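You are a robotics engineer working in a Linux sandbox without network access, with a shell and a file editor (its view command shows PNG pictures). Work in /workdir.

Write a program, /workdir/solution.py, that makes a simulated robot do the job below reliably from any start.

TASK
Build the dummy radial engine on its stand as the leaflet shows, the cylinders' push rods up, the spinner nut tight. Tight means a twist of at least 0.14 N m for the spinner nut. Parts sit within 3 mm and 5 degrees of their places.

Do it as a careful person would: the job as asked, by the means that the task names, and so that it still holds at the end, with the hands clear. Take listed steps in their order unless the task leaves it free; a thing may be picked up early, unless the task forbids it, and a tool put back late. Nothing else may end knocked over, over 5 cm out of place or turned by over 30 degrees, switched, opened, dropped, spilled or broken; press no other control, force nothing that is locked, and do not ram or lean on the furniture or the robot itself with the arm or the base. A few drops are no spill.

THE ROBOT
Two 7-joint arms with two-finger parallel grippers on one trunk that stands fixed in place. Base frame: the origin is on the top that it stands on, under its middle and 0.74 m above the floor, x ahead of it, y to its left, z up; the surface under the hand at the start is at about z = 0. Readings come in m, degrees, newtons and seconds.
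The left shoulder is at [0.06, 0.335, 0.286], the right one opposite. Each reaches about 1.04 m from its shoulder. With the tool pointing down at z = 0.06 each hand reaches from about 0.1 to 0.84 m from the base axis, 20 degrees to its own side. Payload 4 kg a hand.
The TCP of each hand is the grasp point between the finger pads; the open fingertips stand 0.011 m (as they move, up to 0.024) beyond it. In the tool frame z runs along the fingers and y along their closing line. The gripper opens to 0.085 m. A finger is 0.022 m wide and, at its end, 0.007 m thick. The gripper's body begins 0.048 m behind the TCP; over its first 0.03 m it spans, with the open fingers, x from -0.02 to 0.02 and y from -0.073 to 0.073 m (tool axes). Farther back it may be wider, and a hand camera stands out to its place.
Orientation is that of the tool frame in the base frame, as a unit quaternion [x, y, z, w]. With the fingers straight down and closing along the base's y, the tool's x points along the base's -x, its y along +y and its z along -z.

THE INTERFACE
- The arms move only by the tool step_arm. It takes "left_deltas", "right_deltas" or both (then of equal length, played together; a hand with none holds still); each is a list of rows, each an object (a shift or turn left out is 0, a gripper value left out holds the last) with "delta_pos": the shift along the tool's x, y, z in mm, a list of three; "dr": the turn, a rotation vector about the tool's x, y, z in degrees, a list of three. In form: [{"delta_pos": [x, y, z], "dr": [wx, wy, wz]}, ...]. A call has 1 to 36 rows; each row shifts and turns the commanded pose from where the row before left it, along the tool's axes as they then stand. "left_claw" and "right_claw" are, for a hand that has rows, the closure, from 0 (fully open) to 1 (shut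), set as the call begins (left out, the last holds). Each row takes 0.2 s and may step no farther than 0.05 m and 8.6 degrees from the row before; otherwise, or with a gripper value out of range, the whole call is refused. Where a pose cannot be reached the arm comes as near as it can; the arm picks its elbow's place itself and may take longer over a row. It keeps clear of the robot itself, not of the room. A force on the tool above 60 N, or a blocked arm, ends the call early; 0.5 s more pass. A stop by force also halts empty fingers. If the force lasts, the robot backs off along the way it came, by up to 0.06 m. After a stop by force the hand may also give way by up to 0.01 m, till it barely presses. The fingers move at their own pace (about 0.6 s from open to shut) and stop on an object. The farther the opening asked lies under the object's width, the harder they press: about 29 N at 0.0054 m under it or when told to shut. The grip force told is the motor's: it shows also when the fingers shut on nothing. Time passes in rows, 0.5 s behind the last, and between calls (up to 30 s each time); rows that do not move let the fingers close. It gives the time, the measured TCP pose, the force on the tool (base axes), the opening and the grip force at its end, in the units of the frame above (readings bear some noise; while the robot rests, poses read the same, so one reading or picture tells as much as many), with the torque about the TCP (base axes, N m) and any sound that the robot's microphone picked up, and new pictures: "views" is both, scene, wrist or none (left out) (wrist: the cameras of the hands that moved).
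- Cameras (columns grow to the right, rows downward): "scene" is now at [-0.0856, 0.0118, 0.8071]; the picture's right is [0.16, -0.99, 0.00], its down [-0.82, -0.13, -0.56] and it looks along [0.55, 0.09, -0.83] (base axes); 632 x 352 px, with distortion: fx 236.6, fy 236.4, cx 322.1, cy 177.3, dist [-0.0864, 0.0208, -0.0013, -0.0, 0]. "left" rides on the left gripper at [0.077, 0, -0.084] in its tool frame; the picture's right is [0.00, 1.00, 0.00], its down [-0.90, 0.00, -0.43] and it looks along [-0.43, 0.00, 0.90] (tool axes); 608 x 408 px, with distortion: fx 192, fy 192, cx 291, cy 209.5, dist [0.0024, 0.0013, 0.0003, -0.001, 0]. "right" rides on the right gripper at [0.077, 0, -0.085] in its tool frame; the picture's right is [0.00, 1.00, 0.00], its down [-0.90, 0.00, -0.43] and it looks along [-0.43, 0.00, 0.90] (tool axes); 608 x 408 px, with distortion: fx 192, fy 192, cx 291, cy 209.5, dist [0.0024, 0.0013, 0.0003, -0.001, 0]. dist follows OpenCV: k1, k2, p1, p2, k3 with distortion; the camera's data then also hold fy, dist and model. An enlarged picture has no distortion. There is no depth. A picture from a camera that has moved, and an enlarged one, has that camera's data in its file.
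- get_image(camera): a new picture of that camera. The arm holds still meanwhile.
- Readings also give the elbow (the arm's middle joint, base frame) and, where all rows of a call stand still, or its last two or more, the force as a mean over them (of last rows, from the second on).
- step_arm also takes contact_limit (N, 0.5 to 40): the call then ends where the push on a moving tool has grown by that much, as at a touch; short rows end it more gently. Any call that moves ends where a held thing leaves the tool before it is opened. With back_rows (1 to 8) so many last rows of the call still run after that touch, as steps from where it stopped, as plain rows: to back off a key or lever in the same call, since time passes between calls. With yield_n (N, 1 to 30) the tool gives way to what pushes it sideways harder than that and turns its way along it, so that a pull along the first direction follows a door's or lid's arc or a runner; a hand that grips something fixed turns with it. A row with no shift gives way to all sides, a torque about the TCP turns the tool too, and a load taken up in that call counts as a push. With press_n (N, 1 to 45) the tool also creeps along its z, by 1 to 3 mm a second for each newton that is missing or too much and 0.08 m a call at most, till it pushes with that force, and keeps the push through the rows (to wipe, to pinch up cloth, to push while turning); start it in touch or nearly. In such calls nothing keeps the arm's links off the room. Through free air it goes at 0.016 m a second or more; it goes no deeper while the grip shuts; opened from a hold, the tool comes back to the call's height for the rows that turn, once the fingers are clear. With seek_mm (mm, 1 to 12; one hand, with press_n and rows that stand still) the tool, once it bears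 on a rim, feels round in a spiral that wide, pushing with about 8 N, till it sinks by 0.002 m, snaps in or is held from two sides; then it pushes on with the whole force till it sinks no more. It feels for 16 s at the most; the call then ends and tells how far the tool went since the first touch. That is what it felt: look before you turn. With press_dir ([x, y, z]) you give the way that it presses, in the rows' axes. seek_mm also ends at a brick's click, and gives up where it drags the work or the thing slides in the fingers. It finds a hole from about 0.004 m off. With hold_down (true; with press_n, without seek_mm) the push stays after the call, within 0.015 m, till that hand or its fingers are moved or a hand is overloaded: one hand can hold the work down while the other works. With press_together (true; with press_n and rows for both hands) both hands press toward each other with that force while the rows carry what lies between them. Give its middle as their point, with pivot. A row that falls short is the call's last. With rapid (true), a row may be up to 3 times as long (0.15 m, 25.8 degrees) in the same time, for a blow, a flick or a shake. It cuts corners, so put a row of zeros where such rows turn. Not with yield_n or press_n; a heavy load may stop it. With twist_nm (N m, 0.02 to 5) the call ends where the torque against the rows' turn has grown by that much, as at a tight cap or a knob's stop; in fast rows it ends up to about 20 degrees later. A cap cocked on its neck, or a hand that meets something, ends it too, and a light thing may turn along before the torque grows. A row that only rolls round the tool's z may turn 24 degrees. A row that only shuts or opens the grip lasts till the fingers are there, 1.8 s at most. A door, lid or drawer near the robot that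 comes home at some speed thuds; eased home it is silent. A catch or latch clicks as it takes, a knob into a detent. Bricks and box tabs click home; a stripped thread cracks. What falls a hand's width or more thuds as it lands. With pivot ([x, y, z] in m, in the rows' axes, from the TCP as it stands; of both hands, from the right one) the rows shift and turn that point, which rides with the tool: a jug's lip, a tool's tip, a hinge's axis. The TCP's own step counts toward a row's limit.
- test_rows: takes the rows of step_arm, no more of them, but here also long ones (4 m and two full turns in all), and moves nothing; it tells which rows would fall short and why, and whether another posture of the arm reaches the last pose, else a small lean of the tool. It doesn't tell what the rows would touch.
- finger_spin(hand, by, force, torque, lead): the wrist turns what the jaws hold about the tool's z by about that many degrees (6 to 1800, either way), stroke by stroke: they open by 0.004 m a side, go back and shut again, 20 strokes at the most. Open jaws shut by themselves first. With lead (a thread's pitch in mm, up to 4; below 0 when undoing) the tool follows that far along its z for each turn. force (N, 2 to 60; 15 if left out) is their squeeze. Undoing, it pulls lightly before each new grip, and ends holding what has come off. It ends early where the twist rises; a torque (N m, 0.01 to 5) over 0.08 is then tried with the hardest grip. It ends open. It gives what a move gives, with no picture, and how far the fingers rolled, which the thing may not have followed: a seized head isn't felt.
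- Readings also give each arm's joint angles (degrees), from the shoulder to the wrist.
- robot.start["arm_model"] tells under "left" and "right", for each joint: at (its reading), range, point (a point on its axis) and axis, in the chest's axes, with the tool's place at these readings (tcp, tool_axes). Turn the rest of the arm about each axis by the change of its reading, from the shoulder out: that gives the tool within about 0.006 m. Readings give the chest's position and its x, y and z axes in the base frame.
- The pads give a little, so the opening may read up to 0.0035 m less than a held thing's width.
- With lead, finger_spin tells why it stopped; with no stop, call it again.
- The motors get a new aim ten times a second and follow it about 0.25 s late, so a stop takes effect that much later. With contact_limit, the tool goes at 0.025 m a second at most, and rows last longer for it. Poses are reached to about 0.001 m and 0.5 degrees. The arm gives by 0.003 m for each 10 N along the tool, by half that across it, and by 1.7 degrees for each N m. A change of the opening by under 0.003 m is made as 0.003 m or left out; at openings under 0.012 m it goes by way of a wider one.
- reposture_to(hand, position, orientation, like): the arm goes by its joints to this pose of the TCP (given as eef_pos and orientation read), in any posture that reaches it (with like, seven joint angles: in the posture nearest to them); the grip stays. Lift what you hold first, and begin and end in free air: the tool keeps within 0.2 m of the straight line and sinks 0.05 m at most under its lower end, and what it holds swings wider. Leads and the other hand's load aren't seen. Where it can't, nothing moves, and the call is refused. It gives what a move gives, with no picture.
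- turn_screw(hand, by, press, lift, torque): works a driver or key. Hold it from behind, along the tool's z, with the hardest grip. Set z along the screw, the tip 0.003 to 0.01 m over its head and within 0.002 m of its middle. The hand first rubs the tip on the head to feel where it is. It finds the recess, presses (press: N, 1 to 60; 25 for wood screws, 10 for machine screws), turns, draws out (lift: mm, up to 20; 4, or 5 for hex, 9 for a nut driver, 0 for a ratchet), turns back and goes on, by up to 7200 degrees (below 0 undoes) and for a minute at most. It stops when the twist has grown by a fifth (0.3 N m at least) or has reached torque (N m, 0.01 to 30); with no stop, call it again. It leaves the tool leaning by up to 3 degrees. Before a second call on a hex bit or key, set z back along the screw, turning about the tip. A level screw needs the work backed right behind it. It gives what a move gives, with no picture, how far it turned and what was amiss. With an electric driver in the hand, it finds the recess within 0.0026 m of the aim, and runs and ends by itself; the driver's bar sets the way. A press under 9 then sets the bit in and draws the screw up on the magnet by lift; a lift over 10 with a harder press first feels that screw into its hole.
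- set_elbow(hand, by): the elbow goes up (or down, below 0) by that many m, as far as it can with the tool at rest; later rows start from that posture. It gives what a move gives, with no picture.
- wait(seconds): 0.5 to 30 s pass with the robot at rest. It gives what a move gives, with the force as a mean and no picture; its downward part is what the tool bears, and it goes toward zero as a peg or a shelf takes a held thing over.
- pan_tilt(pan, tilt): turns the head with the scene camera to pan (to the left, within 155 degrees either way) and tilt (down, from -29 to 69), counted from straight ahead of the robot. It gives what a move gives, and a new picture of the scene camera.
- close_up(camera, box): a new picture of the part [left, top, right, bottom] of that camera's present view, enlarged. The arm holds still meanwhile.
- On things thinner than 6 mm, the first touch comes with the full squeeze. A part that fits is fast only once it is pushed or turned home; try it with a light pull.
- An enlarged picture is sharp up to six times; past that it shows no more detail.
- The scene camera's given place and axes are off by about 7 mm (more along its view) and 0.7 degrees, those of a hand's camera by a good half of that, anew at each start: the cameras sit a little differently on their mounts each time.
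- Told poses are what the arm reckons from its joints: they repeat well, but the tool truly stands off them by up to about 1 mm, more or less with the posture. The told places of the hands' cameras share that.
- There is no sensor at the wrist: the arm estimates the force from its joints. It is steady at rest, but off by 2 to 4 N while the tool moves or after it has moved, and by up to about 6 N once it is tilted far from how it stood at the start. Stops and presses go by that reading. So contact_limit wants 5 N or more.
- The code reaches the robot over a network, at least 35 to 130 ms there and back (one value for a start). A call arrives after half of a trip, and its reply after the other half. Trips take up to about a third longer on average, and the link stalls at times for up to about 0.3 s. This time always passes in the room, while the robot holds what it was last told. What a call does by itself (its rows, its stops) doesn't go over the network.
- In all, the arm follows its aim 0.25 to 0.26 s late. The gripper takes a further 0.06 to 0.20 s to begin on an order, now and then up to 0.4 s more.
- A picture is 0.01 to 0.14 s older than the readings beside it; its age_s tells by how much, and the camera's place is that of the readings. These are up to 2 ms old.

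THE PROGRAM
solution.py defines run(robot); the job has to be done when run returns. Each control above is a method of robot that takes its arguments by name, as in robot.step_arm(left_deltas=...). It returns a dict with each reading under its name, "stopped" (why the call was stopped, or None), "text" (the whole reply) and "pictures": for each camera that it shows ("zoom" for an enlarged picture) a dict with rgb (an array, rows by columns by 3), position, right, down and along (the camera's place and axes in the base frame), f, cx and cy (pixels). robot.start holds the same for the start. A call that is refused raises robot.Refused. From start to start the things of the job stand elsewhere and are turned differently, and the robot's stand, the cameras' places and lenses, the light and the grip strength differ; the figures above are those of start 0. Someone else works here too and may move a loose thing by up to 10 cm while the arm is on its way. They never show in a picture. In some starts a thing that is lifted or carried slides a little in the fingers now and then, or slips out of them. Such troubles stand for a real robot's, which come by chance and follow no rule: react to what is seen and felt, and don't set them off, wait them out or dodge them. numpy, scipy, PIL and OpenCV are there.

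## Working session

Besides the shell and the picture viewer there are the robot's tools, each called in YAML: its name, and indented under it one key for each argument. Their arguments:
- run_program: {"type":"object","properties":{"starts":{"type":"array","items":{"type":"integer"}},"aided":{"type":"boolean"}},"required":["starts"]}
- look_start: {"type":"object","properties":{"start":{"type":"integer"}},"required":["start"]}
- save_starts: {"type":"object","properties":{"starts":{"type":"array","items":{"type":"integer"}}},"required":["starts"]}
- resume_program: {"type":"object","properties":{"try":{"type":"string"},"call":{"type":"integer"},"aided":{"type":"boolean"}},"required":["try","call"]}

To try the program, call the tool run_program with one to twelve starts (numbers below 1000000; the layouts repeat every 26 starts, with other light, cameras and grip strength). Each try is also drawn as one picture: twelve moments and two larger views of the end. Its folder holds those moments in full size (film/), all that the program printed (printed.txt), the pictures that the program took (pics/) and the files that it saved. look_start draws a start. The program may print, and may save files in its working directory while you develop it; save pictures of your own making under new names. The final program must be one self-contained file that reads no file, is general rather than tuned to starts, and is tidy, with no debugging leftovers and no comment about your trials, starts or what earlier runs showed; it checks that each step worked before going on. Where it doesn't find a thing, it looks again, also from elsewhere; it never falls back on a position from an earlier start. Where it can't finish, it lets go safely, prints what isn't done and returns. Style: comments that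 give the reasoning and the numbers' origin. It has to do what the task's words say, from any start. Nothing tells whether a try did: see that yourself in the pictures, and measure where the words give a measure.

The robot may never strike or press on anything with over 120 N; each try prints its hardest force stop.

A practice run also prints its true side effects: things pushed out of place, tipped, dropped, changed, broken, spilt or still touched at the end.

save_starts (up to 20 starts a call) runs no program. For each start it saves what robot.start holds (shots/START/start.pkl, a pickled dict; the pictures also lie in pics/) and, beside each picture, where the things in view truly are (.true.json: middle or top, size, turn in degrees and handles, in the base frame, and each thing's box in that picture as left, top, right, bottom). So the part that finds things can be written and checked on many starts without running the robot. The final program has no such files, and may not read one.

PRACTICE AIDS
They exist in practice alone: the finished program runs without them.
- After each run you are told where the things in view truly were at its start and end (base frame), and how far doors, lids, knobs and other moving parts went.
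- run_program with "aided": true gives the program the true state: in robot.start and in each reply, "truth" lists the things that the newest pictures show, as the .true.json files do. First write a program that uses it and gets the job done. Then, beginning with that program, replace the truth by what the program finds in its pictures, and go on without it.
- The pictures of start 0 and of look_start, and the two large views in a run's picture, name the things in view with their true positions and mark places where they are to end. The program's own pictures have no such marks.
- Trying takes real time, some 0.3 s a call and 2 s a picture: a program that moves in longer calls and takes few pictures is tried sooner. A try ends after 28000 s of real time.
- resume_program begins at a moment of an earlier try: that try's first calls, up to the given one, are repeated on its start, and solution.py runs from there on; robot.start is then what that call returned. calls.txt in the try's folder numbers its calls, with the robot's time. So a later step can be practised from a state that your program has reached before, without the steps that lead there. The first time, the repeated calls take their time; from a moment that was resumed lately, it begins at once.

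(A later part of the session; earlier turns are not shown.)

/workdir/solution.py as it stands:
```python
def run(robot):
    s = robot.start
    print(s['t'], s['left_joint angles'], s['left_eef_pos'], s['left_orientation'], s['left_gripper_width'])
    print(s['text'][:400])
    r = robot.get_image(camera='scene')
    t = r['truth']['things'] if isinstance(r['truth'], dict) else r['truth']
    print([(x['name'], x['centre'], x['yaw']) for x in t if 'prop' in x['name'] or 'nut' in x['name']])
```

View /workdir/tmp/m.png

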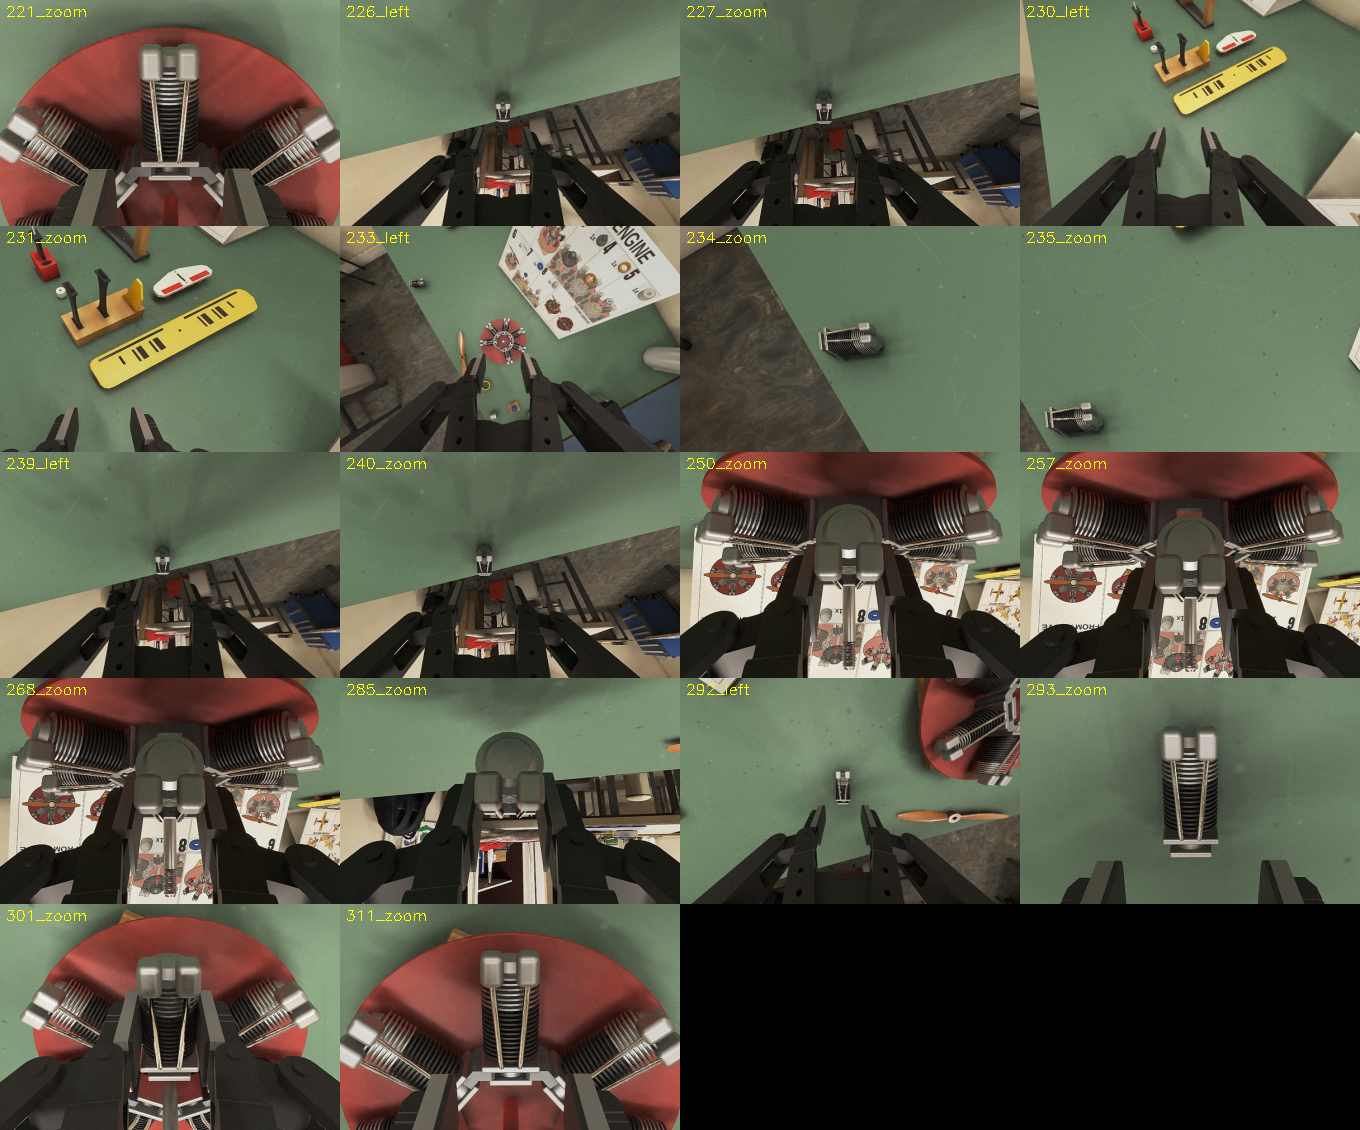

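```bash
cd /workdir; ls; cat build.sh; wc -l src/*
```

```text
build.sh
dev_a.py
dev_b.py
dev_c.py
dev_common.py
dev_d.py
dev_e.py
dims.py
edit.py
endpics.py
h1.py
h2.py
kin.py
lg.sh
lib0.py
log.txt
mkset.py
mont.py
mpics.py
ov.py
ovk.py
pics
pt.py
rs.sh
runs
shapes0.py
shots
showbad.py
sol.py
sol_bg.py
solution.py
src
start0
t_cal.py
t_held.py
t_held2.py
t_id.py
t_id2.py
t_id3.py
t_kin.py
t_mount.py
t_nut.py
t_plan.py
t_pov.py
t_prop.py
t_pyaw.py
t_q.py
t_rim.py
t_room.py
t_room2.py
t_sim.py
t_tint.py
tmp
vis0.py
#!/bin/bash
# usage: build.sh            -> dev build (logs)
#        build.sh hook.py    -> dev build + hook
#        build.sh final      -> final
cat src/*.py dev_common.py > sol.py
if [ "$1" = final ]; then cat src/*.py | grep -v '# DEV$' > solution.py; else cat src/*.py dev_common.py $1 > solution.py; fi
   108 src/a_head.py
   249 src/b_shapes.py
   234 src/c_view.py
   358 src/d_arm.py
   109 src/e_cell.py
   273 src/f_survey.py
   259 src/g_plan.py
   429 src/h_job.py
  2019 total
```

```bash
cd /workdir; cat src/h_job.py
```

```text
# ---------------------------------------------------------------- the job

TIGHT = 0.14                # N m
NUT_PITCH = 1.25            # mm, an M8 thread


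class Job:
    def __init__(self, cell):
        self.cell, self.room, self.bench = cell, cell.room, Bench(cell)
        self.planner = Planner(self.bench)
        self.builder = self.planner.builder
        self.calibrated = []
        self.plan = None            # the one being carried out
        self.upset = False          # whether a step was broken off, so that the hands may be anywhere

    def prepare(self):
        """Take stock before building, while the table round the stand is open to view."""
        self.call_up(self.builder)
        if arm := self.hover(self.room.stand[:3, 3], 0.48, facing=-self.room.leaflet[:3, 1]):
            self.bench.refine_leaflet(arm.look())
        for _ in islice(self.looks(), 3):
            if self.bench.complete():
                break

    def call_up(self, arm):
        """Send the other arm out of the way; calibrate this one's camera before its first work."""
        for other in self.cell.arms:
            if other is not arm:
                other.park()
        if arm in self.calibrated:
            return
        engine = self.bench.engine_shape()
        if arm is self.builder:
            stand = arm.calibrate(engine, self.room.stand)
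            # The stand's middle line runs through the slot that points at the wall.
            self.room.stand = min((stand @ about('z', k * 360 / 7) for k in range(7)),
                                  key=lambda pose: heading_change(pose, self.room.table @ about('z', 90)))
        else:
            with suppress(Setback):         # fetching gets by with the camera's told place
                arm.calibrate(engine, self.room.stand)
        self.calibrated.append(arm)

    # ---- finding

    def hover(self, place, distance, facing=None):
        """Bring a hand's camera as nearly above a place as it can get; gives that arm, if there is one.

        facing: the way that should lie at the picture's top, where the fingers hide nothing.
        """
        for arm in sorted(self.cell.arms, key=lambda arm: arm is not self.builder):
            top = arm.pose[:3, 0] if facing is None else facing
            turns = sorted(range(0, 360, 30), key=lambda turn: -about('z', turn)[:3, 0] @ top)
            for (farther, lean), turn in product(((1, 25), (1, 5), (1.05, 45), (1.15, -15)), turns):
                pose = arm.pose_to_see(place * [1, 1, 0], distance * farther, turn, lean)
                if len(arm.postures_for([pose])):
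                    with suppress(Setback):
                        self.call_up(arm)
                        arm.travel([pose])
                        return arm
                    break
        return None

    def look_at(self, place, distance, again=None):
        """Bring what is known of the things round a place up to date, from above it."""
        if arm := self.hover(place, distance):
            self.bench.survey(arm, place, 1.3 * distance, again)

    def look_with_head(self):
        """The head is not exact, but with both arms parked it overlooks the whole table."""
        for arm in self.cell.arms:
            arm.park()
        self.cell.head.align(self.bench.engine_shape(), self.room.stand)
        self.bench.survey(self.cell.head, self.room.stand[:3, 3], 0.62)

    def look_at_strangers(self):
        """What could not be told from afar may be a part that lies in shadow or askew."""
        places = [place for place, outline in self.bench.strangers if self.room.from_stand(place) < 0.5
                  and np.ptp(outline, axis=0).max() < 2.6 * self.bench.due.shape.radius + 0.02]
        for place in sorted(places, key=self.room.from_stand)[:4]:
            if not self.bench.complete():
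                self.look_at(place, 0.24)

    def look_closer(self):
        """Make sure of the doubtful things, for as long as a part is missing."""
        for thing in [thing for thing in self.bench.things if not thing.sure]:
            if thing in self.bench.things and not self.bench.complete():
                self.look_at(thing.middle, 0.24, thing)

    def looks(self):
        """Look for parts from one place after another, yielding after each."""
        stand = self.room.stand[:3, 3]
        looks = [partial(self.look_at, stand, 0.48), self.look_with_head, self.look_at_strangers]
        for aside in (0.3, -0.1), (-0.3, -0.1), (0, -0.2), (0.4, 0.25), (-0.4, 0.25):
            looks += [partial(self.look_at, stand + self.room.table[:3, :2] @ aside, 0.45)]
        for look in looks + [self.look_at_strangers]:
            with suppress(Setback):
                look()
            self.look_closer()
            yield

    def choose(self):
        """The next plan. For as long as there is none, the table is looked at from elsewhere."""
        self.look_closer()
        for _ in chain([None], self.looks()):
            if plan := self.planner.clear_rim() or self.planner.plan(self.bench.loose(self.bench.due)):
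                return plan
            if plan := self.planner.make_room():
                return plan
        raise Unfinished(f'no {self.bench.due.name} can be found and reached')

    # ---- picking up and setting down

    def approach(self):
        """Bring a hand over a part, and look again from there, till plan and sight agree."""
        plan = self.choose()
        for _ in range(5):
            self.plan, arm, thing = plan, plan.arm, plan.thing
            log_plan(plan)  # DEV
            self.call_up(arm)
            arm.travel(plan.way)
            arm.set_fingers(plan.opening)
            self.bench.survey(arm, thing.middle, 0.14, again=thing)
            seen = [new for new in self.bench.loose(thing.kind) if norm(new.middle - thing.middle) < 0.03]
            plan = self.planner.plan(seen)
            if not (plan and plan.arm is arm and arm.is_near(plan.way[0])):
                self.planner.failed.append(self.plan)
                plan = plan or self.choose()
            elif arm.can_glide(plan.way):
                if abs(arm.opening - plan.opening) > 3 * MM:
                    arm.set_fingers(plan.opening)
                return plan
        raise Setback(f'the {thing.kind.name} cannot be made out from close by')

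    def drag(self, plan):
        """Press on the part with about 8 N (the arm gives 3 mm for 10 N) and draw it along."""
        arm, (_, touch, end, above) = plan.arm, plan.way
        plan.thing.sure = False
        arm.glide(shift(z=0.02) @ touch)
        arm.glide(shift(z=-2.5 * MM) @ touch, contact_limit=10)
        st(arm, 'press')  # DEV
        if arm.pose[2, 3] > touch[2, 3] + 3 * MM:
            raise Setback(f'the fingers met something over the {plan.thing.kind.name}')
        arm.glide(shift(z=arm.aim[2, 3] - end[2, 3]) @ end, stride=0.004)
        st(arm, 'dragged')  # DEV
        arm.glide(above)
        plan.thing.pose = plan.goal[0]
        self.bench.survey(arm, plan.thing.middle, 0.14, again=plan.thing)

    def pick_up(self, plan):
        """Go down by feel over the last 45 mm; the width that the fingers stop at tells whether they have the part."""
        arm, thing, grasp, (_, tool, *way_out) = plan.arm, plan.thing, plan.grasp, plan.way
        thing.sure = False          # if the fingers miss it, it has to be looked at anew
        arm.glide(tool @ shift(z=-0.045))
        if not arm.glide(tool, contact_limit=7) and norm((arm.aim - tool)[:3, 3]) > 2 * MM:
            raise Setback(f'the fingers met something beside the {thing.kind.name}')
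        arm.set_fingers(0)
        st(arm, 'shut')  # DEV
        # The pads give by up to 3.5 mm; a part that is taken aslant may turn in them and get narrower still.
        if not -(10 if plan.fetch else 4) * MM < arm.opening - grasp.span < 4 * MM:
            raise Setback(f'the fingers missed the {thing.kind.name}')
        self.bench.things.remove(thing)
        arm.load, arm.held, arm.plan = thing.kind, inv(grasp.tool), plan
        for pose in way_out:
            arm.glide(pose)

    @staticmethod
    def measure_load(arm):
        """Find the part's pose in the fingers, and tell whether that worked.

        They centre it, but it may have been taken off its middle or have slid down. One picture
        hardly tells the two apart, so the smaller and the downward shifts are preferred. A true
        fit has a merit over 1.1, a wrong one about 0.6.
        """
        kind, shape = arm.load, arm.load.shape
        view = arm.look(apply(arm.aim @ arm.held, shape.middle), 0.15 if kind is CYLINDER else 0.11)
        expected, axes = view.tool @ arm.held, about('z', heading(view.tool[:3, 1]) - 90)
        leeway = (0.7, 0.3, 0.5, 0.2, 1 if kind in (CYLINDER, PROPELLER) else 0.3,
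                  {CYLINDER: 0.5, PROPELLER: 2}.get(kind, 0))
        steps = [(x, 0, 0) for x in np.arange(-12, 12.1, 1.5)] + [(0, 0, -z) for z in np.arange(1.5, 10, 1.5)]
        starts = [frame(apply(axes, step) * MM) @ expected for step in steps]
        if kind is PROPELLER:           # its round hub may also have turned
            starts += [expected @ about('z', turn) for turn in range(-30, 31, 3)]
        fits = []
        for start in starts:
            pose, share = view.refine(shape, start, leeway, axes, (8, 5, 3, 3))
            doubt = np.abs(apply(inv(axes), (pose - expected)[:3, 3])) / MM @ (0.025, 0, 0.015)
            fits += [(merit + share - doubt, pose) for merit, _ in view.search(shape, [pose], 0)]
        merit, pose = max(fits, key=lambda fit: fit[0], default=(0, expected))
        log_held(arm, view, expected, pose, merit)  # DEV
        if merit > 0.85:
            arm.held = inv(view.tool) @ pose
        return merit > 0.85

    @staticmethod
    def let_go(arm, play=8 * MM):
        arm.load = None
        arm.set_fingers(arm.opening + play)
        arm.glide(arm.aim @ shift(z=-0.07))

    def set_down(self, plan):
        """Lower the load onto its free spot till it touches the table."""
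        arm, kind, (pose, way) = plan.arm, plan.thing.kind, plan.goal
        arm.travel(way)
        arm.glide(shift(z=0.035) @ way[1])
        known = self.measure_load(arm)
        if arm.glide(shift(z=0.006) @ pose @ inv(arm.held), contact_limit=8):
            arm.glide(shift(z=-2 * MM) @ pose @ inv(arm.held), contact_limit=5)
        st(arm, 'set down')  # DEV
        if known and self.height_over(arm, pose) > 0.012:
            raise Setback(f'something lies where the {kind.name} was to be put down')
        self.bench.things.append(Thing(kind, pose, 2, sure=known and plan.grasp.rights))     # on its side it may roll
        self.let_go(arm, 12 * MM)

    # ---- fitting

    @staticmethod
    def height_over(arm, seat):
        return (arm.pose @ arm.held - seat)[2, 3]

    def feel_for_wall(self, arm, seat, out):
        """Correct a cylinder's place in the fingers by two touches: its inner flange on the wall's
        top, and then its outer flange, which reaches 3 mm lower, against the wall's face."""
        on_top = WALL_TOP + 9.7 * MM - CYLINDER.seat
        arm.glide(seat @ shift(out, 0, on_top + 8 * MM) @ inv(arm.held))
        if not arm.glide(seat @ shift(out, 0, on_top - 6 * MM) @ inv(arm.held), stride=1.5 * MM, contact_limit=5):
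            arm.held = inv(arm.pose) @ shift(z=on_top - self.height_over(arm, seat)) @ arm.pose @ arm.held
        st(arm, 'feel top')  # DEV
        arm.glide(seat @ shift(out, 0, on_top + 1.2 * MM) @ inv(arm.held))
        if not arm.glide(seat @ shift(-8 * MM, 0, on_top + 1.2 * MM) @ inv(arm.held), stride=1.5 * MM, contact_limit=5):
            miss = -0.6 * MM - (inv(seat) @ arm.pose @ arm.held)[0, 3]
            log('feel', miss / MM)  # DEV
            arm.held = inv(arm.pose) @ frame(miss * seat[:3, 0]) @ arm.pose @ arm.held
        st(arm, 'feel face')  # DEV

    def slide_into_slot(self, arm, seat, attempt):
        """The flanges leave 0.6 mm on each side of the wall, so they go in one after the other.

        The larger, outer one passes the wall's top with room to spare and is then drawn against
        the wall, which puts the inner one clear of it. Later attempts go by feel.
        """
        if attempt:
            self.feel_for_wall(arm, seat, (4.5 * MM, 1.5 * MM)[attempt - 1])
        for out, up in np.array([(2, 26), (2, 22), (-0.8, 22), (-0.8, 17), (0, 3), (0, -2)][2 * bool(attempt):]) * MM:
            arm.glide(seat @ shift(out, 0, up) @ inv(arm.held), contact_limit=8)
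            if self.height_over(arm, seat) > max(up, 2 * MM) + 2 * MM:
                return False
        return True

    def lower_onto_shaft(self, arm, seat):
        """The shaft's tip guides a hole that is within 1 mm. Where the part catches, on the tip or
        on the shoulder under the thread, the hand feels for the way."""
        kind = arm.load
        on_tip = SHAFT_TOP - kind.seat
        # The height to aim at and the one that counts as home. The fingertips reach below the thin washer,
        # so it is let go a little above its seat. The nut comes to rest on the thread, 5 mm under the tip.
        end, home = {WASHER: (5 * MM, 10 * MM), NUT: (on_tip - 8 * MM, on_tip - 2.5 * MM)}.get(kind, (-2 * MM, 3 * MM))
        entry = COVER.shape.top + COVER.seat - RING.seat if kind is RING else on_tip    # a ring meets the cover's boss
        arm.glide(shift(z=on_tip + 4 * MM) @ seat @ inv(arm.held))
        for _ in range(4):
            arm.glide(shift(z=end - self.height_over(arm, seat)) @ arm.aim, contact_limit=6 if kind is NUT else 8)
            if self.height_over(arm, seat) < home:
                return True
            log('caught', round(self.height_over(arm, seat) / MM, 1))  # DEV
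            arm.press_down([{'delta_pos': [0, 0, 0]}] * 3, 9, seek_mm=4)
            if self.height_over(arm, seat) > entry - 2.5 * MM:
                break
        return False

    def spin(self, arm, degrees, torque, **options):
        """Turn the nut on; tells whether the twist rose to the torque."""
        arm.command('finger_spin', None, hand=arm.side, by=degrees, force=15, torque=torque, **options)
        stop = self.cell.reading['stopped']
        log('spin', torque, stop, self.cell.reading.get('fingers rolled'))  # DEV
        if stop and 'twist' not in stop:
            raise Unfinished(f'the nut cannot be turned: {stop}')
        return stop is not None

    def screw_down(self, arm):
        """Start the nut under a light push, run it down, tighten it, and prove that it bears the twist.

        A weak grip slides round it at about 0.2 N m, so only the tightening asks for that much.
        """
        for _ in range(NUT_START // 50):
            arm.press_down([{'dr': [0, 0, 10]}] * 5, 5)
        arm.load = None
        for _ in range(6):
            if self.spin(arm, 1080, TIGHT, lead=NUT_PITCH):
                self.spin(arm, 45, TIGHT + 0.08)
                if self.spin(arm, 30, TIGHT + 0.02) and abs(self.cell.reading['fingers rolled']) < 15:
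                    return True
        return False

    def square_up(self, arm, seat, grasp):
        """The round hub may turn in the fingers as it goes on. Then it is taken again and turned back."""
        poses = [seat @ about('z', turn) for turn in range(-60, 61)]
        for _ in range(4):
            view = arm.look()
            view.screens += self.bench.engine()
            found = view.search(PROPELLER.shape, poses, 0, view.colours['wood'], keep=1)
            turn = heading((inv(seat) @ found[0][1])[:3, 0]) if found else 0
            log('square', turn, found[0][0], truth_near(PROPELLER, seat[:3, 3]))  # DEV
            if abs(turn) < 1.5:
                return
            tool = seat @ about('z', turn) @ grasp.tool
            arm.glide(tool @ shift(z=-0.03))
            arm.glide(tool, contact_limit=7)
            arm.set_fingers(0)
            arm.glide(seat @ grasp.tool, contact_limit=15)
            self.let_go(arm)

    def is_seated(self, arm, part):
        """Whether a close-up shows the part within the task's 3 mm and 5 degrees of its place."""
        shape = part.kind.shape
        view = arm.look(part.middle, 0.15)
        view.screens += self.bench.engine()
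        starts = [part.pose] + [pose for _, pose in view.search(shape, [part.pose], 2 * MM)]
        pose, share = max((view.refine(shape, start, (1, 1, 1, 1, 1, 2)) for start in starts), key=lambda fit: fit[1])
        log_fitted(view, part, pose, share)  # DEV
        return share > 0.45 and norm((pose - part.pose)[:3, 3]) < 3 * MM and heading_change(pose, part.pose) < 5

    def fit(self, plan):
        """Put the load on the engine, measuring it in the fingers before each attempt, and check it there."""
        arm, kind, (seat, way) = plan.arm, plan.thing.kind, plan.goal
        arm.travel(way)
        entry = 28 * MM if kind is CYLINDER else SHAFT_TOP - kind.seat + 8 * MM
        for attempt in range(3):
            arm.glide(shift(z=entry) @ seat @ inv(arm.held))
            if not self.measure_load(arm):
                raise Setback(f'the {kind.name} sits askew in the fingers')
            went_in = self.slide_into_slot(arm, seat, attempt) if kind is CYLINDER else self.lower_onto_shaft(arm, seat)
            log('depth', fmt(inv(seat) @ arm.pose @ arm.held), arm.force, went_in)  # DEV
            if went_in:
                break
            arm.rise(entry - self.height_over(arm, seat))
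        else:
            raise Setback(f'the {kind.name} does not go on')
        tight = kind is not NUT or self.screw_down(arm)
        self.let_go(arm)
        if kind is PROPELLER:
            self.square_up(arm, seat, plan.grasp)
        part = Thing(kind, seat)
        seated = self.is_seated(arm, part)
        arm.rise(max(0.03, CARRY_HEIGHT + 0.01 - arm.aim[2, 3]))
        if not (seated or self.is_seated(arm, part)) or not tight:
            raise Unfinished(f'the {kind.name} is not home')
        self.bench.fitted.append(part)
        if kind is PROPELLER:
            self.room.posts.append((0.118, 0.125))

    # ---- the whole

    def recover(self):
        """After a setback: get the hands up, and put down what they still hold."""
        self.cell.call('wait', seconds=2)       # what fell comes to rest
        for arm in self.cell.arms:
            arm.aim = arm.pose
            if arm.load is None and arm.aim[2, 3] < 0.2 and arm.squeezes:
                arm.set_fingers(max(arm.opening + 8 * MM, 0.03))
            if arm.aim[2, 3] < 0.2:
                with suppress(Shortfall):       # a stretched arm rises less; its next route goes on from there
                    arm.rise(min(0.1, 0.2 - arm.aim[2, 3]))
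            if arm.load:
                plan = arm.plan
                plan.points = self.bench.obstacles()
                plan.goal = self.planner.way_to_spot(plan)
                if plan.goal is None:
                    raise Setback(f'there is no place to put the {arm.load.name} down')
                self.set_down(plan)
        self.upset = False

    def advance(self):
        """Move parts till one more sits on the engine."""
        self.planner.failed = []
        for _ in range(16):
            snapshot(self)  # DEV
            try:
                if self.upset:
                    self.recover()
                plan = self.approach()
                if plan.grasp is None:
                    self.drag(plan)
                    continue
                self.pick_up(plan)
                if not plan.fetch:
                    return self.fit(plan)
                self.set_down(plan)
            except Setback as setback:
                print(f'Setback: {setback}.')
                if isinstance(setback, Slip):
                    below = setback.kind.lying(UPRIGHT, setback.place)      # where to look for it first
                    self.bench.things.append(Thing(setback.kind, below, sure=False))
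                self.upset = True
                self.planner.failed += [self.plan] * (self.plan is not None)
        raise Unfinished(f'the {self.bench.due.name} could not be fitted')

    def build(self):
        self.prepare()
        for _ in STEPS:
            self.advance()

    def withdraw(self):
        """Leave the hands empty and clear. What cannot be put on a free spot goes back where it was taken."""
        with suppress(Setback):
            self.recover()
        for arm in self.cell.arms:
            with suppress(Setback):
                if arm.load:
                    plan = arm.plan
                    plan.goal = plan.thing.pose, [plan.way[-1], plan.way[1], plan.way[0]]
                    self.set_down(plan)
                arm.park()


def run(robot):
    cell = Cell(robot)
    try:
        cell.room = survey_room(cell)
    except Setback as setback:
        print(f'Nothing is done: {setback}.')
        return
    job = Job(cell)
    try:
        job.build()
        print('The engine is built and its nut is tight.')
    except Exception as trouble:        # whatever it is, the hands must still be emptied
        left = ', '.join(kind.name for kind in STEPS[len(job.bench.fitted):])
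        print(f'Not finished: {trouble}. Still to be fitted: {left}.')
    job.withdraw()
```

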